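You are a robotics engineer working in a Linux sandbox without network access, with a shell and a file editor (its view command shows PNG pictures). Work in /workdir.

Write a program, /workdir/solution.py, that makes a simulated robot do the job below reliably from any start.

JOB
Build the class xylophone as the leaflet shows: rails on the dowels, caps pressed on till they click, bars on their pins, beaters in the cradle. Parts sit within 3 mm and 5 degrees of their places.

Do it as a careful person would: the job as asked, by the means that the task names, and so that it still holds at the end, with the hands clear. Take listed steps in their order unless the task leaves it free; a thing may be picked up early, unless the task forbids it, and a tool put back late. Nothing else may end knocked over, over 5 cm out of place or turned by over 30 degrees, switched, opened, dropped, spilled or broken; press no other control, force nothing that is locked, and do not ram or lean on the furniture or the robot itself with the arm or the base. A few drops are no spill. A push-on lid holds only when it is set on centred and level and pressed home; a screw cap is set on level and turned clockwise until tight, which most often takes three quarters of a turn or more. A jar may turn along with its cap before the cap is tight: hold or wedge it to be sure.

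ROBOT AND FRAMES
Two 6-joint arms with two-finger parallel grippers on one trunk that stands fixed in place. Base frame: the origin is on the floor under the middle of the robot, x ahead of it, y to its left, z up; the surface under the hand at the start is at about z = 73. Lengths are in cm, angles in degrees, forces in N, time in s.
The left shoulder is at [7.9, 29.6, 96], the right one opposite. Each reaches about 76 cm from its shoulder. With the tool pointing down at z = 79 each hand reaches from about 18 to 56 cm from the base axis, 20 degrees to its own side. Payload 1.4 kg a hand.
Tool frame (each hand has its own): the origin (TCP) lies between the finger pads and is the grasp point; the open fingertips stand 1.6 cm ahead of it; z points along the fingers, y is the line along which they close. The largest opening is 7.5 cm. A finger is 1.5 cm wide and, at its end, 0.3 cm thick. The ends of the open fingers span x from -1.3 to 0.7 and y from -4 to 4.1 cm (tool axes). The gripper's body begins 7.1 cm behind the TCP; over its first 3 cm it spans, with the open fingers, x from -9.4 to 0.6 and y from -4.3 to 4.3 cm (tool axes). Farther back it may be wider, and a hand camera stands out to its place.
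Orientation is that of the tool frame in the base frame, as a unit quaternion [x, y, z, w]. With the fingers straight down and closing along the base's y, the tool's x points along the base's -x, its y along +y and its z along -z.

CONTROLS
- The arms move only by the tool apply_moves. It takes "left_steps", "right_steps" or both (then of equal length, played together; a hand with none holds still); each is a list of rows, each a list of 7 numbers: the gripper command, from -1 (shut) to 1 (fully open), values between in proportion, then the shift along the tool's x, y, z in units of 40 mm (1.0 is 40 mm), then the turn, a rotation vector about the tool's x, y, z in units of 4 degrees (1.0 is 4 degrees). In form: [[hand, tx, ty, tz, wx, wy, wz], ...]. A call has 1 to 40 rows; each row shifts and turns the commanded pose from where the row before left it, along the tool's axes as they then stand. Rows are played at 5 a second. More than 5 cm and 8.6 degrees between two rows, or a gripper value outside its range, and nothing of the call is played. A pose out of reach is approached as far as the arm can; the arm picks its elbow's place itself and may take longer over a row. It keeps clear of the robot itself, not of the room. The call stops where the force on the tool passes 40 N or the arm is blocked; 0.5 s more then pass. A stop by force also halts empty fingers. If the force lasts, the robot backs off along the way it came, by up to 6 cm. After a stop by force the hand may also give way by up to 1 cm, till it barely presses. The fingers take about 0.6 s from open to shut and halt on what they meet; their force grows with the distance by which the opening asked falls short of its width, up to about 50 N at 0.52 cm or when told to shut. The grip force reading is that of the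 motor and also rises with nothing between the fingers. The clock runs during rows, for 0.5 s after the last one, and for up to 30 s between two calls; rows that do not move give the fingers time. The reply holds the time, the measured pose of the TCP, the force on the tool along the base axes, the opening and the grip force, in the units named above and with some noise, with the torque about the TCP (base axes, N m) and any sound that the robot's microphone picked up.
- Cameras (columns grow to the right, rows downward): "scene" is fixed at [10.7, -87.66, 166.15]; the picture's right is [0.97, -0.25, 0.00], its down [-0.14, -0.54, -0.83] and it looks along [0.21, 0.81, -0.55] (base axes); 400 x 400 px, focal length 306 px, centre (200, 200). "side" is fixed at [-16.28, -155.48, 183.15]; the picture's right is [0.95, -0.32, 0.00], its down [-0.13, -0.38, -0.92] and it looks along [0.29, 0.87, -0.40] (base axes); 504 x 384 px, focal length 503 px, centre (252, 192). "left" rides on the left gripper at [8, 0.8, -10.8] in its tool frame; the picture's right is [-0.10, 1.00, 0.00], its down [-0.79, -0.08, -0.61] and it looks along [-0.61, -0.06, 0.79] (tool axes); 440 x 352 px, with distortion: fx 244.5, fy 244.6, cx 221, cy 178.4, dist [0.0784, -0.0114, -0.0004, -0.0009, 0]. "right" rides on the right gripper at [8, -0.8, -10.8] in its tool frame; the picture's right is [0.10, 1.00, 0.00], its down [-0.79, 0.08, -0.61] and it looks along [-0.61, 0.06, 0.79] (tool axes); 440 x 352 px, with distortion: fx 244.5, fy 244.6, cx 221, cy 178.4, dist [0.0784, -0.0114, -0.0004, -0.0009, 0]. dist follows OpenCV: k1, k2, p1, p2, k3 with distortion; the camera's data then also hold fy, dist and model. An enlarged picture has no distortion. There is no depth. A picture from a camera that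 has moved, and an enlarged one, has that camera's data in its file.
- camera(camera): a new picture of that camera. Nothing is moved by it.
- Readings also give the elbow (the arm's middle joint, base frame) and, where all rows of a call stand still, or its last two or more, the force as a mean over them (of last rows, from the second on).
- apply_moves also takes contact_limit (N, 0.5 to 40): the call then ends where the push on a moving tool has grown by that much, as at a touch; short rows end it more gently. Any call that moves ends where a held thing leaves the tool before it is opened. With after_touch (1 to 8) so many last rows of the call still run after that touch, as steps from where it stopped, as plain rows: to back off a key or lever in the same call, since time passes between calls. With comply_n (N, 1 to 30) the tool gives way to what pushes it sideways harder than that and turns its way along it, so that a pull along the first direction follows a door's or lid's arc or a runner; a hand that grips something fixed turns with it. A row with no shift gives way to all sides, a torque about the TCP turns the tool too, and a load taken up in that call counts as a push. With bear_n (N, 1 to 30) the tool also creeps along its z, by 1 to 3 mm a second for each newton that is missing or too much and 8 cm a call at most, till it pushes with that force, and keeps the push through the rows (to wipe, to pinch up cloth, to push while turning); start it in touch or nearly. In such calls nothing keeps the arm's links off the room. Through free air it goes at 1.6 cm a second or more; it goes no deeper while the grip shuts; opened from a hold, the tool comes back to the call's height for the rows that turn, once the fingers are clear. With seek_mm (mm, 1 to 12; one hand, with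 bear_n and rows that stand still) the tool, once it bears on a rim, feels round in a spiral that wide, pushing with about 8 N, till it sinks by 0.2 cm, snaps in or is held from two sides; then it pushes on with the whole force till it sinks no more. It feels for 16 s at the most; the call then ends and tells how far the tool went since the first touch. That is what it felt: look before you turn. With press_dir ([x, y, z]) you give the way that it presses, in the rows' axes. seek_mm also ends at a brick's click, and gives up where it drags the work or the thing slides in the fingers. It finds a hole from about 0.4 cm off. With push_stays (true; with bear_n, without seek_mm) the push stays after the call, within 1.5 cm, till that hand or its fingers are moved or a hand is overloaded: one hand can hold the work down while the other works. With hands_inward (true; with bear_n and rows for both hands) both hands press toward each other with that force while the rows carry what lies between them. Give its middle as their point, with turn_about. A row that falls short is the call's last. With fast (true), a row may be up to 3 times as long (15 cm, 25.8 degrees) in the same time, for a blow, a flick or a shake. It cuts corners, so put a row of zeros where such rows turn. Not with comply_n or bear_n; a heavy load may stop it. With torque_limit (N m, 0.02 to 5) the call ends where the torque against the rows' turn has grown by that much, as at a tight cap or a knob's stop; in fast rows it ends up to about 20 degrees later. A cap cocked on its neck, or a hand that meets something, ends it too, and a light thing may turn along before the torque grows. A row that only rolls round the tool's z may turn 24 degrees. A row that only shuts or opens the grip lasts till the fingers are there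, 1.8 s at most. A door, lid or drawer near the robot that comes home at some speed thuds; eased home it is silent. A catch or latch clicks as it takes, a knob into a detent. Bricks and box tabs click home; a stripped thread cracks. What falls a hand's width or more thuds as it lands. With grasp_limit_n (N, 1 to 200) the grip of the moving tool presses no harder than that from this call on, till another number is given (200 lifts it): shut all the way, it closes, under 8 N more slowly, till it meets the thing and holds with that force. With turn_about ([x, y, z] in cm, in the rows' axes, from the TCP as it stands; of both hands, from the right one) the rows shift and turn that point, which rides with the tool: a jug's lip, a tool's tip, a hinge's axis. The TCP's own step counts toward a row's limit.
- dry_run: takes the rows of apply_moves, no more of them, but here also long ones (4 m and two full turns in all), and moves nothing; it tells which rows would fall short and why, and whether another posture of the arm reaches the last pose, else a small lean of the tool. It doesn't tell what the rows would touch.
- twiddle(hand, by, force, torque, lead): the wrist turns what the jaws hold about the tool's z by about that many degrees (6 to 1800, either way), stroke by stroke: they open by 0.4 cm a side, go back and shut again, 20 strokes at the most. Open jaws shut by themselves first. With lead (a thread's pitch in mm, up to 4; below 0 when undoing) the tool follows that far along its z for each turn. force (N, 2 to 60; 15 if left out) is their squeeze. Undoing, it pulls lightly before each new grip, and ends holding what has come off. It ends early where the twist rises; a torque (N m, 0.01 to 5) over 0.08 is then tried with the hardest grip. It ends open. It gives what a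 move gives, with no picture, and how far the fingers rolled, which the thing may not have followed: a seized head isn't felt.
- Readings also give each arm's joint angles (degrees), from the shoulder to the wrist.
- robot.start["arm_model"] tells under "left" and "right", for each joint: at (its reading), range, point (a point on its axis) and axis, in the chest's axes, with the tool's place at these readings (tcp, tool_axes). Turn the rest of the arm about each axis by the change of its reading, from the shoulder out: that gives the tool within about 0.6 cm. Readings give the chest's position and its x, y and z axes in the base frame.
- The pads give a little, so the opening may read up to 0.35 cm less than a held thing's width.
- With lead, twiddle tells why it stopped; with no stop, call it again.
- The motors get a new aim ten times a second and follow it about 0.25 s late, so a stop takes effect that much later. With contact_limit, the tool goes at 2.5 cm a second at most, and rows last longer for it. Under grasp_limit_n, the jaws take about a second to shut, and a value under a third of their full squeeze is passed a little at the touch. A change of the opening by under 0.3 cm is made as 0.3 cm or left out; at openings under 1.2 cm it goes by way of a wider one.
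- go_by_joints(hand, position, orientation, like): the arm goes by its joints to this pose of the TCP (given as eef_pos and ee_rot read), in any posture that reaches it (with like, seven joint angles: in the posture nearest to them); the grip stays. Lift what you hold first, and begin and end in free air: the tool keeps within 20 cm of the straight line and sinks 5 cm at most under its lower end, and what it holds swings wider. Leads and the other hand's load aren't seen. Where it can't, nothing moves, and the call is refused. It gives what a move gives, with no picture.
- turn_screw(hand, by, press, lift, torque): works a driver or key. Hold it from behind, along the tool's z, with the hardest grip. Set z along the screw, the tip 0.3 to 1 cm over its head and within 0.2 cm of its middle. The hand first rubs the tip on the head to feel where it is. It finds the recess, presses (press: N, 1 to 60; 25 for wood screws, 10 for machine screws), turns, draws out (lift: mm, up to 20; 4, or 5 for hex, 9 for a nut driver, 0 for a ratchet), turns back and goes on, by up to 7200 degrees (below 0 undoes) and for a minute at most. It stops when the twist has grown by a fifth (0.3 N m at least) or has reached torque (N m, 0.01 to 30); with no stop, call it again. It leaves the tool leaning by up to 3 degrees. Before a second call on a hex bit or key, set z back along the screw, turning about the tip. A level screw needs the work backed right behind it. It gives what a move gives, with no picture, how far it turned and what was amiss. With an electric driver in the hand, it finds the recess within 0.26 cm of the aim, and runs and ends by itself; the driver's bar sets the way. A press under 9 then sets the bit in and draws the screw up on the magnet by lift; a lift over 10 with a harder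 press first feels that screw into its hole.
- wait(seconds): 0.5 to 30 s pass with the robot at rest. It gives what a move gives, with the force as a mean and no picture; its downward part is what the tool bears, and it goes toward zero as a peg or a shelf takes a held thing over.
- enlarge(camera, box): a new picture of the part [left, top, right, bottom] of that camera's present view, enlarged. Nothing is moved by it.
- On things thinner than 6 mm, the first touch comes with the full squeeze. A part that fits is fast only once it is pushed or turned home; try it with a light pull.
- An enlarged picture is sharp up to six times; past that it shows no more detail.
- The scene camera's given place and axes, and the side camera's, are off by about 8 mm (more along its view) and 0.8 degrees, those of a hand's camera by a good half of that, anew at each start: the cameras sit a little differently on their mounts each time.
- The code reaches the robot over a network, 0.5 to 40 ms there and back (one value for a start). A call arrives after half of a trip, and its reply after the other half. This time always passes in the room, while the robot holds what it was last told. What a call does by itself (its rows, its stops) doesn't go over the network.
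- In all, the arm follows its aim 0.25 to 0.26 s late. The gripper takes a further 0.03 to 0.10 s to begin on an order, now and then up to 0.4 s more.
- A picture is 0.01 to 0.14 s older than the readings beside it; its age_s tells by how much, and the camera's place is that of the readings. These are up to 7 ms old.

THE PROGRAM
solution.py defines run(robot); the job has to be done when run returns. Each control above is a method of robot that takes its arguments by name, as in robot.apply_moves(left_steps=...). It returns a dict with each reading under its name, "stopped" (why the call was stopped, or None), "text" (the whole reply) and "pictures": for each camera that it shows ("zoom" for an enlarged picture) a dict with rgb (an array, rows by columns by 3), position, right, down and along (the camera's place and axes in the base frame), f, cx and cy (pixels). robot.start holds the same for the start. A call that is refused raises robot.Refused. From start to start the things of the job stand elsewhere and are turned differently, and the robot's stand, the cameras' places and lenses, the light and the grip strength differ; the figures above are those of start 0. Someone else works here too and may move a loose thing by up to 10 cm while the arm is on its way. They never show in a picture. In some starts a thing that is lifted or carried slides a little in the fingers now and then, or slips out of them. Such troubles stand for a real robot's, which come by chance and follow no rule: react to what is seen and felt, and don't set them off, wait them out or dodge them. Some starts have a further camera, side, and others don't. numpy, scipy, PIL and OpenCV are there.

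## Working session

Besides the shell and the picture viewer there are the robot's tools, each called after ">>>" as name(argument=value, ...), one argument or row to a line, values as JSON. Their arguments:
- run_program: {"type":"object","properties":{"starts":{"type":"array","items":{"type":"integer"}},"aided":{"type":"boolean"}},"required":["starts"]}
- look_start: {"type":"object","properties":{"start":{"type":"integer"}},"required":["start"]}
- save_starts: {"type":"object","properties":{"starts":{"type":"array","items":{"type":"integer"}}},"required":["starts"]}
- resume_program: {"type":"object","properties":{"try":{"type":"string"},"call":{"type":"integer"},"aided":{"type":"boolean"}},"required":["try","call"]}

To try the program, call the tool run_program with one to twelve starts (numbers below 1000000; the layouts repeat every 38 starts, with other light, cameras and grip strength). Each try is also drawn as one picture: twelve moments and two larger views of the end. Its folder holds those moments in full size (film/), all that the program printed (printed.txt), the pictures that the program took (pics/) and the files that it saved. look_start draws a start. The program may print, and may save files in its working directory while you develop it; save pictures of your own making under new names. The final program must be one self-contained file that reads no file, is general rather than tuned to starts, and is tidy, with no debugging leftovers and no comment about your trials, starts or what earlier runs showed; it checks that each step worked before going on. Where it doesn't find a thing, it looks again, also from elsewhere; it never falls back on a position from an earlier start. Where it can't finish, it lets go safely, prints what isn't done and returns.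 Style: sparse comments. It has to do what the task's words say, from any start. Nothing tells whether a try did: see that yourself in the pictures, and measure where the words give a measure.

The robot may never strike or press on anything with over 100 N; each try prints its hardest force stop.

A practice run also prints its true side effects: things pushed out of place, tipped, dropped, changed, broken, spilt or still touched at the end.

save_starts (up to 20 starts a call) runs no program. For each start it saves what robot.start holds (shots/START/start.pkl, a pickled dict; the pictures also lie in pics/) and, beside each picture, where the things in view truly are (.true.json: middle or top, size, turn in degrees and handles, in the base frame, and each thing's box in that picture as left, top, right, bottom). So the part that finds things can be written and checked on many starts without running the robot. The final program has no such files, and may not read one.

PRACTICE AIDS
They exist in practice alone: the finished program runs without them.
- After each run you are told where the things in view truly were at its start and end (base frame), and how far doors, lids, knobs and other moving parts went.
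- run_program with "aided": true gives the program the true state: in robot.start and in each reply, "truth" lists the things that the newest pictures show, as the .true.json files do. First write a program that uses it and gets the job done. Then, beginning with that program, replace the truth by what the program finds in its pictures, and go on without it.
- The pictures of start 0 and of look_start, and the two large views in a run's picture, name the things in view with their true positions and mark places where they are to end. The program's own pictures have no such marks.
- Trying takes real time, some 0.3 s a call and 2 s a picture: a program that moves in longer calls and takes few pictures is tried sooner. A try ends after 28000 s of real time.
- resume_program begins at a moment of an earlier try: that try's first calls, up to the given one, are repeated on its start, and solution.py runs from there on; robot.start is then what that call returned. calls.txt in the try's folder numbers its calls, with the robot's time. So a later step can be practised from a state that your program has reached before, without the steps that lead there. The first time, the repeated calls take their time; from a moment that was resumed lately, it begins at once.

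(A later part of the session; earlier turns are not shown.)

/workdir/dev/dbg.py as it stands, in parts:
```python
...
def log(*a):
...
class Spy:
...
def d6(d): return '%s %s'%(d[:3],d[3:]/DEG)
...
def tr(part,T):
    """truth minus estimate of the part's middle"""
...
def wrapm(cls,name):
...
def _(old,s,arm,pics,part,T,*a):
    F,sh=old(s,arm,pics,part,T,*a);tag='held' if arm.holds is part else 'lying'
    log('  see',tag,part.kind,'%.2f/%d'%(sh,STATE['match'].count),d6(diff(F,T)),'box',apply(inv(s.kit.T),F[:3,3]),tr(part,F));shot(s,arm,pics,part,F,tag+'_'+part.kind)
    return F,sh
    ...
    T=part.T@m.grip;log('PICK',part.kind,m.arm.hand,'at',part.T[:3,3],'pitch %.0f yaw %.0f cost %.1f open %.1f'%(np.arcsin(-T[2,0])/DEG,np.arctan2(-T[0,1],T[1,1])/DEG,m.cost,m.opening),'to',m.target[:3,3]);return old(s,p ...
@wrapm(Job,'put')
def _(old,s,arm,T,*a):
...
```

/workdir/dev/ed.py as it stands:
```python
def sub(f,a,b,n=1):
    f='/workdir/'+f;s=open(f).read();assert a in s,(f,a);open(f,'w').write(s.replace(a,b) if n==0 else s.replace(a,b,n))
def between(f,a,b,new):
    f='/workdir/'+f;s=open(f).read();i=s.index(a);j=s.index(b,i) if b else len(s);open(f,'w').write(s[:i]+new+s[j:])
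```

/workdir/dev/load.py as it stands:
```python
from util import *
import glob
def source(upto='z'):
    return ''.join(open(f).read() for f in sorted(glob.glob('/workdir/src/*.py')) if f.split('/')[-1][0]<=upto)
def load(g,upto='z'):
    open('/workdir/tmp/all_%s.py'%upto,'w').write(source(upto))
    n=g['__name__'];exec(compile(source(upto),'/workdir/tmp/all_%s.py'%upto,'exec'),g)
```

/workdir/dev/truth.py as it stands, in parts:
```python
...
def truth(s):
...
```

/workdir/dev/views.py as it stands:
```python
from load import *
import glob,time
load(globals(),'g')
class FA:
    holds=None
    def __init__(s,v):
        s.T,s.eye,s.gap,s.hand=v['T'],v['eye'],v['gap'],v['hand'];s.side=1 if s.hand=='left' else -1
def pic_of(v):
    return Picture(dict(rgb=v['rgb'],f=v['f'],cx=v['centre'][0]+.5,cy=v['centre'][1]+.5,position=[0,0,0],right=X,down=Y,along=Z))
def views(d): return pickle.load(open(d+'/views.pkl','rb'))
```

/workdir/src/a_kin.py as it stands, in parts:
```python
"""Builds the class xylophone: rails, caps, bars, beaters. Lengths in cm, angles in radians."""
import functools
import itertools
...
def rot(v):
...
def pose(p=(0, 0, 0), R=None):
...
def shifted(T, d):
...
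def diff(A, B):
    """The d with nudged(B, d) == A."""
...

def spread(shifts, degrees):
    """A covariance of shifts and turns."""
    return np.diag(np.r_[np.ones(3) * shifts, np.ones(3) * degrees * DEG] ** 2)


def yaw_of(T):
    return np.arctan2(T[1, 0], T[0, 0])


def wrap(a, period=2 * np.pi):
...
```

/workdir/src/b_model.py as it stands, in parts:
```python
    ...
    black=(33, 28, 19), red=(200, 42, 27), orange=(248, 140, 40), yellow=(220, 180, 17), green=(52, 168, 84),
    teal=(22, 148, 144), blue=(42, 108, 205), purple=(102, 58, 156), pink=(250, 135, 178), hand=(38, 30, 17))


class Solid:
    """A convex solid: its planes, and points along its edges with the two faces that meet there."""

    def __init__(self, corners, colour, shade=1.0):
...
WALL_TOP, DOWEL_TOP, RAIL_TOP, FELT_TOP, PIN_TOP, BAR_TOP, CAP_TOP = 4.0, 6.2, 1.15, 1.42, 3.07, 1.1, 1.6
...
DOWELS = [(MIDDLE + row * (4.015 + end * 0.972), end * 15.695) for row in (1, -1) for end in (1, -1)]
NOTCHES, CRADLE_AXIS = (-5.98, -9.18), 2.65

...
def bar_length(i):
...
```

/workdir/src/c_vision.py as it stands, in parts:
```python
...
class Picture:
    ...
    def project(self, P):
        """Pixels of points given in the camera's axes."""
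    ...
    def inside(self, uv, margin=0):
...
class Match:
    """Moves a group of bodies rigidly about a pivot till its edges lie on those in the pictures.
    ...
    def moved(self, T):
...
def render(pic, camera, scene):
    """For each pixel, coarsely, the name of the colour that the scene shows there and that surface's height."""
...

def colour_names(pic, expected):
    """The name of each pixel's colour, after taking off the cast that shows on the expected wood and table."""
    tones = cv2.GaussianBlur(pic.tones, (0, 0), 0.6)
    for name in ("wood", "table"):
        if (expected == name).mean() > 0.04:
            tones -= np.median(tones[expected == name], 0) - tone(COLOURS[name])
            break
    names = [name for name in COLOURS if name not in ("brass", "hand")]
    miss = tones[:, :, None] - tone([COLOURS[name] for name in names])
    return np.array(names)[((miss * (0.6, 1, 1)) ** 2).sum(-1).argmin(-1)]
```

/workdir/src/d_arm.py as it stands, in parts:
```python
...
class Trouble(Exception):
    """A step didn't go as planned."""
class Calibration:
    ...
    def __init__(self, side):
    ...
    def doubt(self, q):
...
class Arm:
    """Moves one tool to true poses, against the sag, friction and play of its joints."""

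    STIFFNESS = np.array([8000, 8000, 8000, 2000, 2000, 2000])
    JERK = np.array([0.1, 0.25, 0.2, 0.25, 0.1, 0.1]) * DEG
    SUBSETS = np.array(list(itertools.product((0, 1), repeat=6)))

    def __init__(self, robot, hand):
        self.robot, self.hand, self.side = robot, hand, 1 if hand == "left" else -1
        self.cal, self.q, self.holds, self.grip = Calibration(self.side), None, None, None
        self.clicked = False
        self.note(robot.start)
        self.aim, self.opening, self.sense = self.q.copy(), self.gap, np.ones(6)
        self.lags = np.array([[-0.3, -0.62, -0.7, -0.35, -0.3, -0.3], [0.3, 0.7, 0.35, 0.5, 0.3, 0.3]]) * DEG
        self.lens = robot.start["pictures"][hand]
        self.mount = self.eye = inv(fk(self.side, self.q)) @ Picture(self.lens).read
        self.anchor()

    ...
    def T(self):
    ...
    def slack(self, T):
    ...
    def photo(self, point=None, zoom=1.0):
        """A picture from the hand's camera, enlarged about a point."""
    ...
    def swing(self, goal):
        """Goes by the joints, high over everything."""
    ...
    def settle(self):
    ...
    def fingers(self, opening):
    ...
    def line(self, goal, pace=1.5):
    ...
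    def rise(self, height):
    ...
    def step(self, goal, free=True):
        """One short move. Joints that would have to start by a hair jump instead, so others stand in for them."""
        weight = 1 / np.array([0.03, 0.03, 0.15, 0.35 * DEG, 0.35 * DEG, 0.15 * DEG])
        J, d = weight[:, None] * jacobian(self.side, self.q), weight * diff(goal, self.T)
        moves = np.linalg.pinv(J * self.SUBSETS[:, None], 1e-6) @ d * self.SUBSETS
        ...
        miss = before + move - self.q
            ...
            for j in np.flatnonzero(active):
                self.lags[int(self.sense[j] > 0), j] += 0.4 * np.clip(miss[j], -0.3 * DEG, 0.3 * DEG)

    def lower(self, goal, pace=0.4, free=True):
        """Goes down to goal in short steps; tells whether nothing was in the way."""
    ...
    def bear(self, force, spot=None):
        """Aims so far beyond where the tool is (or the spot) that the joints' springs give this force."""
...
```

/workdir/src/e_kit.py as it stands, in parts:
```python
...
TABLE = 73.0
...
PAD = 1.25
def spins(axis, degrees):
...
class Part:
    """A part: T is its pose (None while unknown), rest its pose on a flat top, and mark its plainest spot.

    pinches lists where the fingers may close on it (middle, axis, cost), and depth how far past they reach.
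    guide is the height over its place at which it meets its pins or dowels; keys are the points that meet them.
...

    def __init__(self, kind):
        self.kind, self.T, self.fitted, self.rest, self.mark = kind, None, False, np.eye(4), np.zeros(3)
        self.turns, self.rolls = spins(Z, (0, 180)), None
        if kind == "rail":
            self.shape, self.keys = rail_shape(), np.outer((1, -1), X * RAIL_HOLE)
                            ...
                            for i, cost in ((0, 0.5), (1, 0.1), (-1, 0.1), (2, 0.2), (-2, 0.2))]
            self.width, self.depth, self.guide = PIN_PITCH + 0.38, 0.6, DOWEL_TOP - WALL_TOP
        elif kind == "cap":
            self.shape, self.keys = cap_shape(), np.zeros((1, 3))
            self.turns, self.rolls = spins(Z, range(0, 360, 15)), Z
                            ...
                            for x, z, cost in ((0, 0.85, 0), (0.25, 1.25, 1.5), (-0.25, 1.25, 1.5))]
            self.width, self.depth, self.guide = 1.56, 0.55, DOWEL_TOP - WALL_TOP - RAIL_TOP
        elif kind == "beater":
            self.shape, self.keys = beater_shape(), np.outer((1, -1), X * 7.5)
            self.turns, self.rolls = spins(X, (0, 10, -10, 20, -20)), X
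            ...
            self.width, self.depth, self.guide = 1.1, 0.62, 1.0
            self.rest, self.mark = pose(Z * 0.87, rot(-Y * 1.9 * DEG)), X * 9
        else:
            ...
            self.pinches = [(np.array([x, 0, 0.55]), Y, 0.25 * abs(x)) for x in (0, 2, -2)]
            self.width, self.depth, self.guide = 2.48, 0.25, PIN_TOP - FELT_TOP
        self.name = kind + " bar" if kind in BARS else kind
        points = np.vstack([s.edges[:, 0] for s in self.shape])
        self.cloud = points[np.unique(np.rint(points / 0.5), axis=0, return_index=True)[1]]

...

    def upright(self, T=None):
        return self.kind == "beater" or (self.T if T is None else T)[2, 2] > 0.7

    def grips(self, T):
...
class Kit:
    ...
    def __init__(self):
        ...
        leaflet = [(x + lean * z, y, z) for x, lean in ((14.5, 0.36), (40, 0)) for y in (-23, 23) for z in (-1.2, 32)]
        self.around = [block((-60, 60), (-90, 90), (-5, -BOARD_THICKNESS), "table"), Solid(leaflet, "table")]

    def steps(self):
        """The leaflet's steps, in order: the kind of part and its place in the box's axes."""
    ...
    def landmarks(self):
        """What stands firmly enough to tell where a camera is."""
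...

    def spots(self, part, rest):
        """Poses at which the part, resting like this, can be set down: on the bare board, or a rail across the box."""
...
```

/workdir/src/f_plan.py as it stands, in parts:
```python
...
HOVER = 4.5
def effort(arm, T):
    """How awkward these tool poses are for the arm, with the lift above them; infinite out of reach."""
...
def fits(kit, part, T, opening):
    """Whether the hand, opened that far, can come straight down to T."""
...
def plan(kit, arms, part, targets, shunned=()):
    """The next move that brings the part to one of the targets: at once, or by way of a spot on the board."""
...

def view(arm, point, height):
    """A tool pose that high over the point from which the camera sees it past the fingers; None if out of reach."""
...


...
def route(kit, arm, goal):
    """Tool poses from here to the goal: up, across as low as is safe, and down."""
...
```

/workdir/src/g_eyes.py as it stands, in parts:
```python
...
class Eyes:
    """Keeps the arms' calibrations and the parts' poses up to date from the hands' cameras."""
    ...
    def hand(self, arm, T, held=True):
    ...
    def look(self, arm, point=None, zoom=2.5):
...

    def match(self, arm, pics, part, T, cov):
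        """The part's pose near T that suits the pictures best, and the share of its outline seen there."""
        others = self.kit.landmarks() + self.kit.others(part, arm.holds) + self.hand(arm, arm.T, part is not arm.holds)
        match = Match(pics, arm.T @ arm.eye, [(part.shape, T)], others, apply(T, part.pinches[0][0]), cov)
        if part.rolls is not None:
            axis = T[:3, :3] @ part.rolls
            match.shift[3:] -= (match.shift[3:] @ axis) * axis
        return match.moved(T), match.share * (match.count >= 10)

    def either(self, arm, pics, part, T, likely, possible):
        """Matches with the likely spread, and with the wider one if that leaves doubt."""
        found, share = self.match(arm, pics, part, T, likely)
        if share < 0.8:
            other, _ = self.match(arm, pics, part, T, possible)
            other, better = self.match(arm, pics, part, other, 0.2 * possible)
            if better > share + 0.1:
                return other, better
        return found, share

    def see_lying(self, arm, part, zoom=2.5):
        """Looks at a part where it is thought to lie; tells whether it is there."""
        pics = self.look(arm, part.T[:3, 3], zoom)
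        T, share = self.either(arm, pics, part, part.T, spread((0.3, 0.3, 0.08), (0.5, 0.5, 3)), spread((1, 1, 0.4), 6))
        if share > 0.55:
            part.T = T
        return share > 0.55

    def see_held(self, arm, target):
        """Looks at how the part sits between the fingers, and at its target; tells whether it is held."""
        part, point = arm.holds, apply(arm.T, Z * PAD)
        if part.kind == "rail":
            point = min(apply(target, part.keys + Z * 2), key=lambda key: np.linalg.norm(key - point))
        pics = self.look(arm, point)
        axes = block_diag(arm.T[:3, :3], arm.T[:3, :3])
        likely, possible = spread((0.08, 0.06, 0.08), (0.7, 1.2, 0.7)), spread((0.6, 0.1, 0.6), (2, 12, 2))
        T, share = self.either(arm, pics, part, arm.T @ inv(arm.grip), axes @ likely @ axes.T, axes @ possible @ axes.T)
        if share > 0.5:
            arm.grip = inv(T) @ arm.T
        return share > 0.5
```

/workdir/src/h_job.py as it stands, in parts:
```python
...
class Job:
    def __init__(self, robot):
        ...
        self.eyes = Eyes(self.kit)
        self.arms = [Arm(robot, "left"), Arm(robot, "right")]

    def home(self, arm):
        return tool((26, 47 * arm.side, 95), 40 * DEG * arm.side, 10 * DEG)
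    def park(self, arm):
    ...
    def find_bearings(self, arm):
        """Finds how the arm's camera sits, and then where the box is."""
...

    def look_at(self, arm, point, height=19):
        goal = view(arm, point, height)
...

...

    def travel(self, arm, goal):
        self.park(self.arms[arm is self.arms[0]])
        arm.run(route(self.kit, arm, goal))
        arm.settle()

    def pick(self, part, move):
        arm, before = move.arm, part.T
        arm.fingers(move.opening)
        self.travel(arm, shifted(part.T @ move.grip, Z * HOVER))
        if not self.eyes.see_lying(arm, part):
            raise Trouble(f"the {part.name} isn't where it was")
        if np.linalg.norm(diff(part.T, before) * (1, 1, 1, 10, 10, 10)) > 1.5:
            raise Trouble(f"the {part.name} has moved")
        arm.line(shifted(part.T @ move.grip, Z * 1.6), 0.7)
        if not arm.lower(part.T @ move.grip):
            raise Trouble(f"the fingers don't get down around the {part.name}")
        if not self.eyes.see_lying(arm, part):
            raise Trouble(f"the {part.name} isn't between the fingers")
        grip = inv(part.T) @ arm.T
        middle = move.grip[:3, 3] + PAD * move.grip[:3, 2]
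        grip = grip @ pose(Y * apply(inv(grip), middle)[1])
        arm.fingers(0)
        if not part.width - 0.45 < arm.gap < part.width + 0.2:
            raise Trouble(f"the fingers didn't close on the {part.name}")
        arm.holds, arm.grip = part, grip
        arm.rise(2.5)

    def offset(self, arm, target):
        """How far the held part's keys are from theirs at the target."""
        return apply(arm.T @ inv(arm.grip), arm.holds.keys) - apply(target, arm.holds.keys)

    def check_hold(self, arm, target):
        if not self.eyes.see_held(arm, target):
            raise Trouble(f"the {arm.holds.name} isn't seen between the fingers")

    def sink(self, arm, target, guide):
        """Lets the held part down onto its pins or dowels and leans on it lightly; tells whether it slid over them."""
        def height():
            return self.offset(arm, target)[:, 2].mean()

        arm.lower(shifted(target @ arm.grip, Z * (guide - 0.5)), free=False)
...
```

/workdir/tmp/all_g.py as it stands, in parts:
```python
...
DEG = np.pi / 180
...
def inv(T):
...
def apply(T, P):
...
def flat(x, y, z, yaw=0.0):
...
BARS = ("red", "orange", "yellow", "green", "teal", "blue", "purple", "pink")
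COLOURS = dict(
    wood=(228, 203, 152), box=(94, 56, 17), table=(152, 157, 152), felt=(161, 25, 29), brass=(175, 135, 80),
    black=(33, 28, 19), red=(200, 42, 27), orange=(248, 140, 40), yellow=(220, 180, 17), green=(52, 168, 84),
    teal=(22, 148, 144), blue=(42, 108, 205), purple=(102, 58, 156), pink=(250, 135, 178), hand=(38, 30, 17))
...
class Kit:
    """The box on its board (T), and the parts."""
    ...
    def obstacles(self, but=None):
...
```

```bash
cd /workdir/dev; cat >> views.py <<'EOF'
from truth import truth
def true_kit(d):
    V=views(d);s=int(d.split('start')[1])%38
    Ts=[t for v in V for t in v['truth']]+truth(s);Ts=[t for t in Ts if 'yaw' in t]
    kit=Kit();kit.T=V[-1]['kit'];b=[t for t in Ts if 'beater' in t['name']]
    B=flat(round((b[0]['centre'][0]-.95-3.9)/5)*5+3.9,round((min(t['centre'][1] for t in b)+max(t['centre'][1] for t in b))/2),74.2)
    for t in Ts:
        n,c,yaw=t['name'],np.array(t['centre']),t['yaw']*DEG
        kind=n.split()[0] if n.endswith('bar') else n.split()[-1]
        c=apply(kit.T@inv(B),c)
        if any(p.kind==kind and p.T is not None and np.linalg.norm(p.T[:2,3]-c[:2])<1.5 for p in kit.parts): continue
        p=next((p for p in kit.parts if p.kind==kind and p.T is None),None)
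        if p is None: continue
        z=74.2 if t['foot_top_z'][0]>73.6 else 73.
        p.T=flat(c[0]-.85,c[1],c[2]) if kind=='beater' else flat(c[0],c[1],z,yaw+(kind in BARS)*90*DEG);p.tilt=t['tilt']
    return kit
RUNS=sorted(glob.glob('/workdir/runs/02[12]_*'))
EOF
cat > t33.py <<'EOF'
from views import *
from collections import defaultdict
S=defaultdict(list)
for d in RUNS:
  kit=true_kit(d);e=Eyes(kit)
  for v in views(d)[:7]:
    a=FA(v);T=a.T;p=pic_of(v)
    ex,h=render(p,T@a.eye,kit.obstacles()+e.hand(a,T))
    if (ex=='wood').mean()<.03: continue
    ref=np.median(p.rgb[ex=='wood'],0);S['ref'].append(ref[None])
    im=p.rgb.astype(np.float32)*(np.array(COLOURS['wood'])/ref).astype(np.float32)
    hsv=cv2.cvtColor(im/255,cv2.COLOR_RGB2HSV)
    for k in COLOURS:
        m=ndimage.binary_erosion(ex==k,iterations=2)
        if m.sum()>20:
            x=hsv[m];x[:,0]=(x[:,0]+15)%360-15
            S[k].append(np.percentile(x,[20,50,80],axis=0))
np.set_printoptions(precision=2,suppress=True,linewidth=200)
print(np.percentile(np.vstack(S.pop('ref')),[0,10,50,90,100],axis=0))
for k,x in S.items():
    x=np.array(x);print('%-7s'%k,len(x),'H',np.percentile(x[:,1,0],[2,50,98]),'S',np.percentile(x[:,1,1],[2,10,50,98]),'V',np.percentile(x[:,1,2],[2,50,98]),'S80',np.percentile(x[:,2,1],[50,98]))
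EOF
timeout 200 python3 t33.py
```

```text
[[146.  125.   96. ]
 [167.6 148.6 111.6]
 [204.  185.  141. ]
 [236.4 207.  163.8]
 [253.  229.  175. ]]
wood    77 H [39.82 40.81 42.79] S [0.32 0.32 0.33 0.34] V [0.9  0.91 0.93] S80 [0.37 0.43]
box     77 H [26.78 29.46 33.37] S [0.68 0.73 0.82 0.95] V [0.28 0.39 0.45] S80 [0.92 0.99]
table   77 H [ 37.43 111.13 168.02] S [0.04 0.04 0.05 0.29] V [0.4  0.68 0.88] S80 [0.11 0.44]
felt    44 H [-4.12 -1.59 41.5 ] S [0.39 0.8  0.83 0.91] V [0.46 0.63 0.85] S80 [0.86 0.95]
black   57 H [ 24.99  40.39 225.4 ] S [0.08 0.11 0.26 0.76] V [0.05 0.14 0.22] S80 [0.67 0.9 ]
red     55 H [2.76 4.82 7.13] S [0.76 0.79 0.84 0.93] V [0.63 0.83 1.06] S80 [0.87 0.96]
orange  37 H [22.96 27.64 30.64] S [0.43 0.56 0.76 0.93] V [0.88 1.   1.15] S80 [0.83 0.98]
yellow  52 H [44.95 47.57 49.68] S [0.64 0.69 0.87 0.97] V [0.68 0.95 1.29] S80 [0.92 1.  ]
green   38 H [126.59 133.59 138.59] S [0.42 0.45 0.63 0.74] V [0.49 0.6  0.79] S80 [0.67 0.76]
blue    39 H [214.6  216.82 229.19] S [0.39 0.46 0.68 0.81] V [0.26 0.83 0.96] S80 [0.76 0.84]
purple  50 H [264.99 268.22 278.07] S [0.48 0.5  0.56 0.75] V [0.4  0.67 0.91] S80 [0.59 0.93]
pink    36 H [-10.84 340.16 341.75] S [0.16 0.25 0.44 0.49] V [0.79 0.97 1.19] S80 [0.46 0.68]
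hand    77 H [ 29.56  41.27 146.73] S [0.1  0.12 0.23 0.48] V [0.1  0.16 0.23] S80 [0.52 0.78]
teal    39 H [174.83 178.19 180.74] S [0.67 0.72 0.79 0.92] V [0.38 0.63 0.8 ] S80 [0.83 0.97]
```

```bash
cd /workdir/dev; cat > e.py <<'EOF'
from ed import *
between('src/c_vision.py','def colour_names(',None,'''def hsv(rgb):
    return np.moveaxis(cv2.cvtColor(np.asarray(rgb, np.float32) / 255, cv2.COLOR_RGB2HSV), -1, 0)


def coloured(pic, expected, colour):
    """Where the picture shows a colour, once the cast that shows on the expected wood or table is taken off."""
    ground = "wood" if (expected == "wood").mean() > 0.04 else "table"
    gain = COLOURS[ground] / np.maximum(np.median(pic.rgb[expected == ground], 0), 20) if ground in expected else 1
    hue, saturation, value = hsv(cv2.GaussianBlur(pic.rgb * gain, (0, 0), 0.6))
    if colour == "black":
        around = cv2.morphologyEx(value, cv2.MORPH_CLOSE, cv2.getStructuringElement(cv2.MORPH_ELLIPSE, (51, 51)))
        return (value < 0.6 * around) & (value < 0.42) & ((saturation < 0.5) | (value < 0.2))
    low, high, dullest, darkest = HUES[colour]
    return ((hue - low) % 360 < high - low) & (saturation > dullest) & (value > darkest)
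''')
sub('src/b_model.py','''hand=(38, 30, 17))
''','''hand=(38, 30, 17))
# The range of hue, and the least saturation and brightness.
HUES = dict(red=(-12, 14, 0.55, 0.3), orange=(18, 35, 0.45, 0.7), yellow=(42, 58, 0.55, 0.5),
            green=(105, 155, 0.3, 0.25), teal=(162, 198, 0.35, 0.25), blue=(203, 240, 0.3, 0.25),
            purple=(250, 295, 0.3, 0.25), pink=(315, 350, 0.15, 0.5))
''')
sub('src/e_kit.py','''        self.turns, self.rolls = spins(Z, (0, 180)), None
''','''        self.turns, self.rolls, self.colour = spins(Z, (0, 180)), None, "red"
''')
sub('src/e_kit.py','''PIN_PITCH + 0.38, 0.6, DOWEL_TOP - WALL_TOP
''','''PIN_PITCH + 0.38, 0.6, DOWEL_TOP - WALL_TOP
            self.patch = (26, 1.14, FELT_TOP)
''')
sub('src/e_kit.py','''DOWEL_TOP - WALL_TOP - RAIL_TOP
''','''DOWEL_TOP - WALL_TOP - RAIL_TOP
            self.colour, self.patch = "black", (1.56, 1.56, 0.8)
''')
sub('src/e_kit.py','''rot(-Y * 1.9 * DEG)), X * 9''','''rot(-Y * 1.9 * DEG)), X * 9.9
            self.patch = (2.4, 2.4, 1.2)''')
sub('src/e_kit.py','''PIN_TOP - FELT_TOP
''','''PIN_TOP - FELT_TOP
            self.colour, self.patch = kind, (bar_length(index), 2.48, 0.8)
''')
sub('src/e_kit.py','''    pinches lists''','''    patch is the length, width and height of what shows in its colour.
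    pinches lists''')
between('src/g_eyes.py','    def match(self',None,'''    def match(self, arm, pics, part, T, cov):
        """The part's pose near T that suits the pictures best, and the share of its outline seen there."""
        held = part is arm.holds
        others = self.kit.landmarks() + self.kit.others(part, arm.holds) + self.hand(arm, arm.T, not held)
        pivot = apply(arm.T, Z * PAD) if held else apply(T, part.mark)
        match = Match(pics, arm.T @ arm.eye, [(part.shape, T)], others, pivot, cov)
        if part.rolls is not None:
            axis = T[:3, :3] @ part.rolls
            match.shift[3:] -= (match.shift[3:] @ axis) * axis
        return match.moved(T), match.share * (match.count >= 10)

    def either(self, arm, pics, part, T, likely, possible):
        """Matches with the likely spread, and with the wider one if that leaves doubt."""
        found, share = self.match(arm, pics, part, T, likely)
        if share < 0.8:
            other, _ = self.match(arm, pics, part, T, possible)
            other, better = self.match(arm, pics, part, other, 0.2 * possible)
            if better > share + 0.1:
                return other, better
        return found, share

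    def patches(self, arm, pic, part):
        """For each patch of the part's colour that nothing known explains, a list of the poses that it suggests."""
        camera = arm.T @ arm.eye
        expected, ground = render(pic, camera, self.kit.obstacles(part) + self.hand(arm, arm.T))
        alike = np.isin(expected, [part.colour] + ["felt"] * (part.colour == "red"))
        free = ~ndimage.binary_dilation(alike | (expected == "hand"), iterations=3) & (ground < TABLE + 10)
        mask = ndimage.binary_fill_holes(coloured(pic, expected, part.colour) & free & (expected != ""))
        rays = pic.rays(np.indices(pic.size).T.astype(float)) @ camera[:3, :3].T
        size = (ground - camera[2, 3]) / np.minimum(rays[..., 2], -0.01) / pic.f
        core = ndimage.distance_transform_edt(mask) * size > 0.45
        labels, count = ndimage.label(ndimage.binary_closing(mask, iterations=2) if part.kind == "rail" else core)

        def visible(P):
            uv = pic.project(apply(inv(camera), P))
            return pic.inside(uv, 1) and free[int(uv[1]), int(uv[0])]

        for pixels in (labels == k + 1 for k in range(count)):
            if part.kind != "rail":
                pixels = mask & (ndimage.distance_transform_edt(~pixels) * size < 0.55)
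            levels, counts = np.unique(ground[pixels].round(1), return_counts=True)
            guesses = []
            for level in levels[np.argsort(-counts)[:2]] if pixels.sum() > 20 else ():
                P = camera[:3, 3] + rays[pixels] * (level + part.patch[2] - camera[2, 3]) / rays[pixels][:, 2:]
                if 17 < P[:, 0].mean() < 85:
                    guesses += self.kit.guesses(part, P, visible)
            if guesses:
                yield guesses

    def detect(self, arm, pics, part):
        """The part's likeliest pose anywhere in the first picture, and the share of its outline seen there."""
        best = None, 0
        for guesses in self.patches(arm, pics[0], part):
            close = pics[:1] if part.kind != "cap" else [arm.photo(guesses[0][:3, 3], 5)]
            for T in guesses:
                found = self.either(arm, close, part, T, *part.doubts(T))
                best = max(best, found, key=lambda f: f[1] - 0.1 * (f is found and T is not guesses[0]))
                if best[1] > 0.85:
                    return best
        return best

    def scan(self, arm, least=0.72):
        """Looks for all parts whose poses are unknown."""
        pics, absent = self.look(arm), set()
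        for part in self.kit.parts:
            if part.T is None and part.kind not in absent and part is not arm.holds:
                T, share = self.detect(arm, pics, part)
                if share > least:
                    part.T = T
                else:
                    absent.add(part.kind)

    def see_lying(self, arm, part):
        """Looks at a part where it is thought to lie; tells whether it is there."""
        pics = self.look(arm, apply(part.T, part.mark))
        T, share = self.either(arm, pics, part, part.T, spread((0.3, 0.3, 0.08), (0.5, 0.5, 3)), spread((1, 1, 0.4), 6))
        if share > 0.55:
            part.T = T
        return share > 0.55

    def see_held(self, arm, target):
        """Looks at how the part sits between the fingers, and at its target; tells whether it is held."""
        part, point = arm.holds, apply(arm.T, Z * PAD)
        if part.kind == "rail":
            point = min(apply(target, part.keys + Z * 2), key=lambda key: np.linalg.norm(key - point))
        pics = self.look(arm, point)
        likely, possible = spread((0.08, 0.06, 0.08), (0.7, 1.2, 0.7), arm.T), spread((0.6, 0.1, 0.6), (2, 12, 2), arm.T)
        T, share = self.either(arm, pics, part, arm.T @ inv(arm.grip), likely, possible)
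        if share > 0.5:
            arm.grip = inv(T) @ arm.T
        return share > 0.5
''')
between('src/a_kin.py','def spread(','def yaw_of','''def spread(shifts, degrees, T=np.eye(4)):
    """A covariance of shifts along and turns about the axes of T."""
    root = block_diag(T[:3, :3], T[:3, :3]) * np.r_[np.ones(3) * shifts, np.ones(3) * degrees * DEG]
    return root @ root.T


''')
sub('src/e_kit.py','''    def upright(self, T=None):
        return self.kind == "beater" or (self.T if T is None else T)[2, 2] > 0.7
''','''    def doubts(self, T):
        """The likely and the possible error of a guess at its pose."""
        if self.kind == "cap":
            return spread((0.4, 0.4, 0.05), (0.5, 0.5, 15)), spread((0.5, 0.5, 0.3), (6, 6, 20))
        if self.kind == "beater":
            return spread((0.4, 0.4, 0.08), (0.3, 0.3, 4)), spread(0.5, 7)
        return spread((0.6, 0.4, 0.06), (0.5, 0.3, 2), T), spread((0.8, 0.5, 0.5), (14, 5, 3), T)
''')
sub('src/e_kit.py','''    def spots(self''','''    def guesses(self, part, P, visible):
        """Poses of the part that would give a patch of its colour at the points P, the likeliest first."""
        length, width, height = part.patch
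        middle, (variances, axes) = P.mean(0), np.linalg.eigh(np.cov(P[:, :2].T))
        axis, (across, along) = np.r_[axes[:, 1], 0], np.sqrt(12 * np.maximum(variances, 0))
        if not (0.45 * width < across < 1.5 * width + 0.3 and 0.4 * length < along < length + 2):
            return []
        if part.kind == "cap":
            lying = pose(middle) @ spins(Z, range(0, 360, 45)) @ pose(-X * height, rot(Y * 90 * DEG))
            return [pose(middle - Z * height), *lying]
        if part.kind == "beater":
            x, y, _ = apply(inv(self.T), middle)
            if abs(x - part.mark[0]) < 3 and abs(abs(y) - REST_Y) < 1.5:
                return [self.T @ flat(0, np.sign(y) * REST_Y, REST_AXIS)]
            return list(pose(middle) @ spins(Z, range(0, 360, 15)) @ pose(R=part.rest[:3, :3]) @ pose(-part.mark))
        reach = (P - middle) @ axis
        ends = [end - way * length / 2 for end, way in ((reach.min(), -1), (reach.max(), 1))
                if visible(middle + axis * (end + way))]
        if not ends or np.ptp(ends) > 2.5:
            return []
        return [flat(*middle + axis * np.mean(ends) - Z * height, np.arctan2(axis[1], axis[0]))]

    def spots(self''')
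sub('src/b_model.py','NOTCHES, CRADLE_AXIS = (-5.98, -9.18), 2.65','NOTCHES, CRADLE_AXIS, REST_Y, REST_AXIS = (-5.98, -9.18), 2.65, 40.2, 1.9')
EOF
python3 e.py; cat > t34.py <<'EOF'
from views import *
np.set_printoptions(precision=1,suppress=True,linewidth=200)
def one(d):
    tk=true_kit(d);kit=Kit();kit.T=tk.T;e=Eyes(kit);t0=time.time();out=[]
    for i,v in enumerate(views(d)):
        a=FA(v);p=pic_of(v);a.photo=lambda *k:p;e.look=lambda arm:[p]
        old=[q.T is not None for q in kit.parts];e.scan(a)
        for q,o in zip(kit.parts,old):
            if q.T is not None and not o:
                c=[r for r in tk.parts if r.kind==q.kind and r.T is not None];r=min(c,key=lambda r:np.linalg.norm(r.T[:3,3]-q.T[:3,3]))
                dd=q.T[:3,3]-r.T[:3,3];dy=wrap(yaw_of(q.T)-yaw_of(r.T),np.pi)/DEG*(q.kind!='cap');tilt=np.arccos(min(q.T[2,2],1))/DEG
                if np.abs(dd).max()>.35 or abs(dy)>2.5 or tilt>3 or i>5: out.append('%s@%d %s y%.0f t%.0f/%d'%(q.kind,i,dd,dy,tilt,r.tilt))
    return '%s %.0fs missing %s | %s'%(d[-8:],time.time()-t0,[q.kind for q in kit.parts if q.T is None],'; '.join(out))
if __name__=='__main__':
    import multiprocessing as mp
    for r in mp.Pool(2).imap(one,[d for d in RUNS if len(sys.argv)<2 or d.split('start')[1] in sys.argv]): print(r,flush=True)
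EOF
OMP_NUM_THREADS=1 timeout 500 python3 t34.py
```

```text
_start76 6s missing [] | rail@0 [ 0.5 -0.1  1. ] y0 t15/20; cap@0 [-0.5 -0.6  0.8] y-0 t90/0; cap@3 [ 0.5 -0.4  0.8] y-0 t90/0; cap@4 [-0.9  0.   0.8] y-0 t90/0; beater@6 [ 0.  -0.1 -0. ] y0 t0/90; beater@8 [-0.1  0.1 -0. ] y-1 t0/90
_start89 9s missing ['rail'] | cap@0 [-0.5 -0.7  0.8] y-0 t90/0; cap@0 [-0.2  0.8  0.8] y0 t90/0; cap@0 [-0.2  0.8  0.8] y0 t90/0; cap@1 [-0.8 -0.1  0.8] y-0 t90/0; beater@6 [ 0.1  0.3 -0. ] y-2 t0/90; beater@8 [ 2.9  0.1 -1. ] y-1 t2/90
_start95 12s missing ['cap'] | blue@0 [-0.4 -0.2  0. ] y0 t0/0; cap@1 [-0.7  0.1  0.8] y0 t90/0; green@1 [0.5 0.  0.1] y-1 t16/0; cap@4 [-0.8 -0.1  0.8] y0 t90/0; beater@6 [ 0.1 -0.1  0. ] y0 t0/90; beater@8 [-0.8  0.4 -0.7] y-1 t0/90
start100 9s missing [] | rail@0 [ 0.2 -0.4 -0.2] y-1 t7/0; cap@0 [-0.8 -0.7  0.8] y0 t90/0; cap@0 [-0.8 -0.4  0.8] y0 t90/0; cap@0 [-0.2  0.8  0.8] y-0 t90/0; yellow@3 [0.7 0.3 0.2] y-5 t6/0; teal@3 [-0.2 -0.  -0.2] y-1 t4/0; cap@4 [-0.1  0.7  0.8] y0 t90/0; beater@6 [-0.  -0.1 -0. ] y0 t0/90; beater@8 [-0.1  0.1 -0. ] y-0 t0/90
start103 10s missing ['cap'] | cap@0 [-0.8 -0.3  0.8] y-0 t90/0; red@0 [ 0.  -0.3 -0. ] y-3 t0/0; cap@3 [ 0.1 -0.5  0.8] y0 t91/0; beater@6 [ 0.1 -0.  -0. ] y0 t0/90; cap@8 [-0.4 -0.4  0.8] y-0 t90/88
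start104 13s missing [] | cap@0 [-0.6 -0.7  0.8] y0 t90/0; cap@0 [-0.2  0.8  0.8] y-0 t90/0; cap@3 [-0.7  0.4  0.8] y-0 t90/0; purple@3 [-0.  -0.4 -0. ] y-3 t0/0; beater@6 [ 0.1 -0.  -0. ] y0 t0/90; cap@8 [ 0.5 -0.4  0.8] y-0 t90/0; beater@8 [-0.   0.2 -0. ] y-1 t0/90
start105 7s missing [] | cap@0 [-0.2  0.9  0.8] y-0 t89/0; cap@0 [-0.8 -0.2  0.8] y0 t90/0; cap@1 [-0.6  0.7  0.8] y-0 t90/0; rail@3 [0.6 0.1 0.5] y0 t18/20; beater@6 [ 0.1 -0.1 -0. ] y0 t0/90; beater@8 [-0.   0.2 -0. ] y-1 t0/90
start106 17s missing ['cap'] | cap@0 [0.5 0.5 0.8] y-0 t90/0; cap@4 [-0.7  0.5  0.8] y0 t90/0; cap@5 [-0.1  1.   0.8] y0 t90/0; beater@6 [ 0.1 -0.1 -0. ] y0 t0/90; beater@8 [-0.   0.1  0. ] y0 t0/90
start113 10s missing [] | cap@0 [-0.6 -0.6  0.8] y0 t90/0; cap@2 [-0.6 -0.6  0.8] y0 t90/0; cap@3 [-0.6  0.5  0.8] y-0 t90/0; beater@4 [19.6  5.2 -6.4] y42 t25/90; cap@5 [-0.5 -0.6  0.8] y0 t90/0; beater@8 [-0.   0.1  0. ] y-0 t0/90
_start84 6s missing [] | cap@0 [0.6 0.6 0.8] y-0 t90/0; pink@0 [ 0.2  0.  -0.3] y-0 t6/0; cap@1 [-0.7  0.1  0.8] y-0 t90/0; cap@3 [-0.5  0.9  1.4] y0 t88/0; cap@3 [ 0.4 -0.4  0.8] y0 t90/0; beater@6 [-0.1 -0.1 -0. ] y0 t0/90; beater@8 [-0.   0.1 -0. ] y-1 t0/90
_start97 11s missing [] | cap@0 [-0.4 -0.6  0.8] y0 t90/0; cap@0 [ 0.6 -0.4  0.8] y0 t90/0; cap@3 [-0.7  0.4  0.8] y0 t90/0; cap@5 [-0.1  0.9  0.8] y-0 t90/0; teal@6 [-0. -0. -0.] y0 t0/0; beater@6 [ 0.  0. -0.] y-0 t0/90; beater@8 [-0.   0.2  0. ] y-1 t0/90
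```

```bash
cd /workdir/dev; cat > e.py <<'EOF'
from ed import *
sub('src/b_model.py','hand=(38, 30, 17))','hand=(38, 30, 17),\n    paper=(200, 200, 195))')
sub('src/e_kit.py','Solid(leaflet, "table")','Solid(leaflet, "paper")')
sub('src/g_eyes.py','''(expected == "hand"), iterations=3) & (ground < TABLE + 10)
        mask = ndimage.binary_fill_holes(coloured(pic, expected, part.colour) & free & (expected != ""))''','''(expected == "hand"), iterations=3)
        mask = ndimage.binary_fill_holes(coloured(pic, expected, part.colour) & free & ~np.isin(expected, ("", "paper")))''')
sub('src/d_arm.py','''        self.lags = np.array([[-0.3, -0.62, -0.7, -0.35, -0.3, -0.3], [0.3, 0.7, 0.35, 0.5, 0.3, 0.3]]) * DEG
''','''        self.lags = self.LAGS.copy()
''')
sub('src/d_arm.py','''    SUBSETS =''','''    LAGS = np.array([[-0.3, -0.62, -0.7, -0.35, -0.3, -0.3], [0.3, 0.7, 0.35, 0.5, 0.3, 0.3]]) * DEG
    SUBSETS =''')
sub('src/d_arm.py','''-0.3 * DEG, 0.3 * DEG)
''','''-0.3 * DEG, 0.3 * DEG)
            self.lags = self.lags.clip(self.LAGS - 0.4 * DEG, self.LAGS + 0.4 * DEG)
''')
between('src/g_eyes.py','    def scan(self','    def see_held(','''    def gone(self, arm, pic, part):
        """Whether the picture shows the part's spot without its colour."""
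        camera, scene = arm.T @ arm.eye, self.kit.obstacles(part) + self.hand(arm, arm.T)
        if not pic.inside(pic.project(apply(inv(camera) @ part.T, part.cloud))).any():
            return False
        expected, heights = render(pic, camera, scene + [(part.shape, part.T)])
        own = np.isin(expected, part.shades) & (heights > render(pic, camera, scene)[1])
        own &= ~ndimage.binary_dilation(expected == "hand", iterations=6)
        near = ndimage.binary_dilation(coloured(pic, expected, part.colour), iterations=4)
        return own.sum() > 100 and near[own].mean() < 0.4

    def scan(self, arm, pics, least=0.78):
        """Forgets the loose parts that have gone from their spots, and looks for all whose poses are unknown."""
        parts, absent = [p for p in self.kit.parts if not p.fitted and p is not arm.holds], set()
        for part in parts:
            if part.T is not None and self.gone(arm, pics[0], part):
                part.lose()
        for part in parts:
            if part.T is None and part.kind not in absent:
                T, share = self.detect(arm, pics, part)
                if share > least:
                    part.T = T
                else:
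                    absent.add(part.kind)

    def see_lying(self, arm, part, around=False):
        """Looks at a part where it is thought to lie, or also around; tells whether it is seen."""
        pics = self.look(arm, apply(part.T, part.mark))
        T, share = self.either(arm, pics, part, part.T, spread((0.3, 0.3, 0.08), (0.5, 0.5, 3)), spread((1, 1, 0.4), 6))
        if around and share < 0.8:
            T, share = max((T, share), self.detect(arm, pics, part), key=lambda found: found[1] + 0.1 * (found[0] is T))
        if share > 0.55:
            part.T = T
        if around:
            self.scan(arm, pics)
        return share > 0.55 and part.T is not None

''')
sub('src/g_eyes.py','''        alike = np.isin(expected, [part.colour] + ["felt"] * (part.colour == "red"))
        free = ~ndimage.binary_dilation(alike | (expected == "hand"), iterations=3)''','''        free = ~ndimage.binary_dilation(np.isin(expected, part.shades + ["hand"]), iterations=3)''')
sub('src/e_kit.py','''        self.name = kind''','''        self.shades, self.last = [self.colour] + ["felt"] * (self.colour == "red"), None
        self.name = kind''')
sub('src/e_kit.py','''    def doubts(self''','''    def lose(self, near=None):
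        self.T, self.fitted, self.last = None, False, self.T[:3, 3] if near is None else near

    def misses(self, T, target):
        """How far its keys are, when it is at T, from theirs at the target."""
        return apply(T, self.keys) - apply(target, self.keys)

    def doubts(self''')
between('src/h_job.py','    def look_at(',None,'''    def travel(self, arm, goal):
        self.park(self.arms[arm is self.arms[0]])
        arm.run(route(self.kit, arm, goal))
        arm.settle()

    def look_at(self, point, height=19, least=0.78):
        arm = self.arms[int(point[1] < self.kit.T[1, 3])]
        goal = view(arm, point, height)
        if goal is not None:
            with contextlib.suppress(Trouble):
                arm.fingers(7.5)
                self.travel(arm, goal)
                self.eyes.scan(arm, self.eyes.look(arm), least)

    def survey(self):
        for arm in self.arms:
            arm.swing(self.home(arm))
        for arm in self.arms:
            self.find_bearings(arm)
            for x, y in ((-16, 8), (-15, 30), (7, 33)):
                self.look_at(apply(self.kit.T, (x, y * arm.side, 0)))
            self.park(arm)

    def search(self, parts):
        """Looks all over till these parts are found: first where one was last, and in the end from closer by."""
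        grid = [(19, 32), (5, 48), (-17, 46), (-22, 26), (-23, 6), (-6, 8), (6, 8), (-4, 28)]
        points = [apply(self.kit.T, (x, y * side, 0)) for side in (1, -1) for x, y in grid]
        last = [np.r_[p.last[:2], self.kit.T[2, 3]] for p in parts if p.T is None and p.last is not None][:1]
        if last:
            points = last + sorted(points, key=lambda point: np.linalg.norm(point - last[0]))
        for (height, least), point in itertools.product(((19, 0.72), (13, 0.6)), points):
            if all(p.T is not None for p in parts):
                return
            self.look_at(point, height, least)

    def pick(self, part, move):
        arm, before = move.arm, part.T
        arm.fingers(move.opening)
        self.travel(arm, shifted(part.T @ move.grip, Z * HOVER))
        if not self.eyes.see_lying(arm, part, around=True):
            part.lose(before[:3, 3])
            raise Trouble(f"the {part.name} isn't where it was")
        if np.linalg.norm(diff(part.T, before) * (1, 1, 1, 10, 10, 10)) > 1.2:
            raise Trouble(f"the {part.name} has moved")
        self.shunned.append((part, arm, move.grip))
        arm.line(shifted(part.T @ move.grip, Z * 1.6), 0.7)
        if not arm.lower(part.T @ move.grip):
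            raise Trouble(f"the fingers don't get down around the {part.name}")
        self.eyes.see_lying(arm, part)
        grip = inv(part.T) @ arm.T
        grip = grip @ pose(Y * apply(inv(grip) @ move.grip, Z * PAD)[1])
        arm.fingers(0)
        if not part.gripped(arm.gap):
            raise Trouble(f"the fingers didn't close on the {part.name}")
        arm.holds, arm.grip = part, grip
        arm.rise(2.5)

    def offset(self, arm, target):
        return arm.holds.misses(arm.T @ inv(arm.grip), target)

    def check_hold(self, arm, target):
        if not (arm.holds.gripped(arm.gap) and self.eyes.see_held(arm, target)):
            raise Trouble(f"the {arm.holds.name} isn't seen between the fingers")
        if arm.slack(target @ arm.grip) < 0:
            raise Trouble(f"the {arm.holds.name} has slid in the fingers")

    def sink(self, arm, target, guide):
        """Lets the held part down onto its pins or dowels and leans on it lightly; tells whether it slid over them."""
        def height():
            return self.offset(arm, target)[:, 2].mean()

        arm.lower(shifted(target @ arm.grip, Z * (guide - 0.5)), free=False)
        for force in (3, 6):
            if height() > guide - 0.4:
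                arm.bear(-Z * force)
        return height() < guide - 0.4

    def lower_onto(self, arm, target):
        """Brings the held part down over its pins or dowels, as far as it goes freely."""
        guide = arm.holds.guide
        self.check_hold(arm, target)
        if np.abs(self.offset(arm, shifted(target, Z * (guide + 2)))).max() > 0.8:
            arm.line(shifted(target @ arm.grip, Z * (guide + 2)), 0.7)
        for aside in [(0, 0, 0)] * 3 + [rot(Z * a * DEG) @ X * 0.15 for a in (0, 180, 90, 270)]:
            aim = shifted(target, aside)
            arm.lower(shifted(aim @ arm.grip, Z * (guide + 0.6)))
            self.check_hold(arm, target)
            if self.sink(arm, aim, guide):
                arm.lower(target @ arm.grip, free=False)
                self.check_hold(arm, target)
                miss = np.abs(self.offset(arm, target))
                if miss[:, :2].max() < 0.45 and miss[:, 2].max() < 0.8:
                    return
            arm.line(shifted(arm.T, Z * (guide + 1.5 - self.offset(arm, target)[:, 2].min())), 0.5)
        raise Trouble(f"the {arm.holds.name} doesn't go on")

    def press(self, arm):
        """Presses down harder and harder till it clicks."""
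        with contextlib.suppress(Trouble):
            for force in (10, 16, 21, 25, 29, 33, 37, 41):
                if not arm.clicked:
                    arm.bear(-Z * force)
        arm.bear(-Z * 0)

    def let_go(self, arm):
        part, arm.holds = arm.holds, None
        arm.fingers(part.width + 0.4)
        arm.rise(3.5)

    def put_on(self, arm, target):
        part, arm.clicked = arm.holds, False
        self.travel(arm, shifted(target @ arm.grip, Z * (part.guide + 2)))
        self.lower_onto(arm, target)
        if part.kind == "cap":
            self.press(arm)
        part.T = target
        self.let_go(arm)
        if part.kind == "cap":
            fitted = arm.clicked
        else:
            arm.fingers(6)
            fitted = self.eyes.see_lying(arm, part) and np.linalg.norm(part.misses(part.T, target), axis=1).max() < 0.3
        if not fitted:
            raise Trouble(f"the {part.name} isn't seated")
        part.T, part.fitted = target, True

    def set_down(self, arm, spot):
        self.travel(arm, shifted(spot @ arm.grip, Z * HOVER))
        self.eyes.see_held(arm, spot)
        arm.line(shifted(spot @ arm.grip, Z * 1.2), 0.7)
        arm.lower(shifted(spot @ arm.grip, -Z * 0.1), free=False)
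        arm.holds.T = spot
        self.let_go(arm)

    def recover(self, arm):
        """Gets the hand empty and clear again after a step that went wrong."""
        for _ in range(3):
            with contextlib.suppress(Trouble):
                if arm.holds:
                    arm.fingers(0)
                    if not arm.holds.gripped(arm.gap):
                        arm.holds.lose(arm.T[:3, 3])
                        arm.holds = None
                if arm.holds:
                    self.set_down(arm, nearest_spot(self.kit, arm))
                elif arm.T[2, 3] < self.kit.T[2, 3] + 11:
                    arm.fingers(max(arm.opening, arm.gap + 0.5))
                    arm.rise(HOVER)
                return
        raise Trouble(f"the {arm.hand} arm doesn't get clear")

    def choose(self, kind, targets):
        """The part of this kind that is easiest to bring to the targets, and its next move."""
        parts = [p for p in self.kit.parts if p.kind == kind and not p.fitted]
        self.search(parts)
        known = [p for p in parts if p.T is not None]
        there = [p for p in known if np.linalg.norm(p.T[:3, 3] - targets[0, :3, 3]) < 2.5]
        moves = [(p, plan(self.kit, self.arms, p, targets, [s[1:] for s in self.shunned if s[0] is p]))
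                 for p in there or known]
        if not any(move for _, move in moves):
            raise Trouble(f"the {parts[0].name} " + ("can't be taken where it lies" if known else "isn't found"))
        return min((m for m in moves if m[1]), key=lambda m: m[1].cost)

    def fit(self, kind, place):
        targets = self.kit.T @ place @ Part(kind).turns
        self.shunned = []
        for _ in range(12):
            part, move = self.choose(kind, targets)
            try:
                self.pick(part, move)
                if any(np.allclose(move.target, T) for T in targets):
                    return self.put_on(move.arm, move.target)
                self.set_down(move.arm, move.target)
            except Trouble:
                self.recover(move.arm)
        raise Trouble(f"the {part.name} doesn't get to its place")

    def build(self):
        self.survey()
        self.search(self.kit.parts)
        for kind, place in self.kit.steps():
            self.fit(kind, place)

    def finish(self):
        for arm in self.arms:
            with contextlib.suppress(Trouble):
                if self.kit.T is not None:
                    self.recover(arm)
                    self.park(arm)


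def run(robot):
    job = Job(robot)
    try:
        job.build()
    except Trouble as trouble:
        left = ", ".join(part.name for part in job.kit.parts if not part.fitted)
        print(f"Not finished: {trouble}. Still to be fitted: {left}.")
    job.finish()
''')
sub('src/h_job.py','''Arm(robot, "right")]
''','''Arm(robot, "right")]
        self.shunned = []
''')
sub('src/e_kit.py','''    def lose(self''','''    def gripped(self, gap):
        return self.width - 0.45 < gap < self.width + 0.2

    def lose(self''')
sub('src/f_plan.py','''def view(''','''def nearest_spot(kit, arm):
    """Where the arm can most easily set down what it holds."""
    spots = kit.spots(arm.holds, arm.holds.rest)
    costs = effort(arm, spots @ arm.grip) + 0.03 * np.linalg.norm(spots[:, :3, 3] - arm.T[:3, 3], axis=1)
    for k in np.argsort(costs)[:min(np.isfinite(costs).sum(), 100)]:
        if fits(kit, arm.holds, spots[k] @ arm.grip, arm.holds.width + 0.6):
            return spots[k]
    raise Trouble(f"there is no room to set the {arm.holds.name} down")


def view(''')
sub('src/a_kin.py','import functools','import contextlib\nimport functools')
between('dev/dbg.py',"@wrapm(Job,'put')","JL=open",'''@wrapm(Job,'put_on')
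def _(old,s,arm,T):
    log('PUT',arm.holds.kind,apply(inv(s.kit.T),T[:3,3]));return old(s,arm,T)
@wrapm(Job,'set_down')
def _(old,s,arm,T):
    log('SET',arm.holds.kind,apply(inv(s.kit.T),T[:3,3]));STATE['notes'].append('set');return old(s,arm,T)
STATE['notes']=[]
def _ti(s,*a):
    Exception.__init__(s,*a);log('TROUBLE',*a);STATE['notes'].append('[%d %s]'%(STATE['calls'],str(a[0]).replace('the ','')[:46]))
Trouble.__init__=_ti
@wrapm(Job,'look_at')
def _(old,s,p,*a):
    log('LOOK',apply(inv(s.kit.T),p),*a);old(s,p,*a);STATE['looks']=STATE.get('looks',0)+1;log('   missing',[q.kind for q in s.kit.parts if q.T is None])
@wrapm(Part,'lose')
def _(old,s,*a):
    log('LOSE',s.kind);STATE['notes'].append('lose '+s.kind);old(s,*a)
@wrapm(Eyes,'find_camera')
def _(old,s,arm):
    r=old(s,arm);log('eye',arm.hand,'%.2f'%r[0],d6(diff(r[1],arm.mount)));return r
@wrapm(Job,'fit')
def _(old,s,kind,place):
    STATE['notes'].append(kind[:3]+'@%d'%STATE['calls']);old(s,kind,place)
_run=run
def run(robot):
    t0=time.time()
    try: _run(Spy(robot))
    finally: print(' '.join(STATE['notes']),'| looks',STATE.get('looks'),'real %.0f'%(time.time()-t0))
''')
sub('dev/dbg.py',"apply(inv(s.kit.T),F[:3,3]),tr(part,F))","apply(inv(s.kit.T),F[:3,3]),'tilt %.1f'%(np.arccos(min(1,F[2,2]))/DEG))")
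EOF
python3 e.py; cd ..; python3 dev/build.py dbg
```

```text
1583 lines
```

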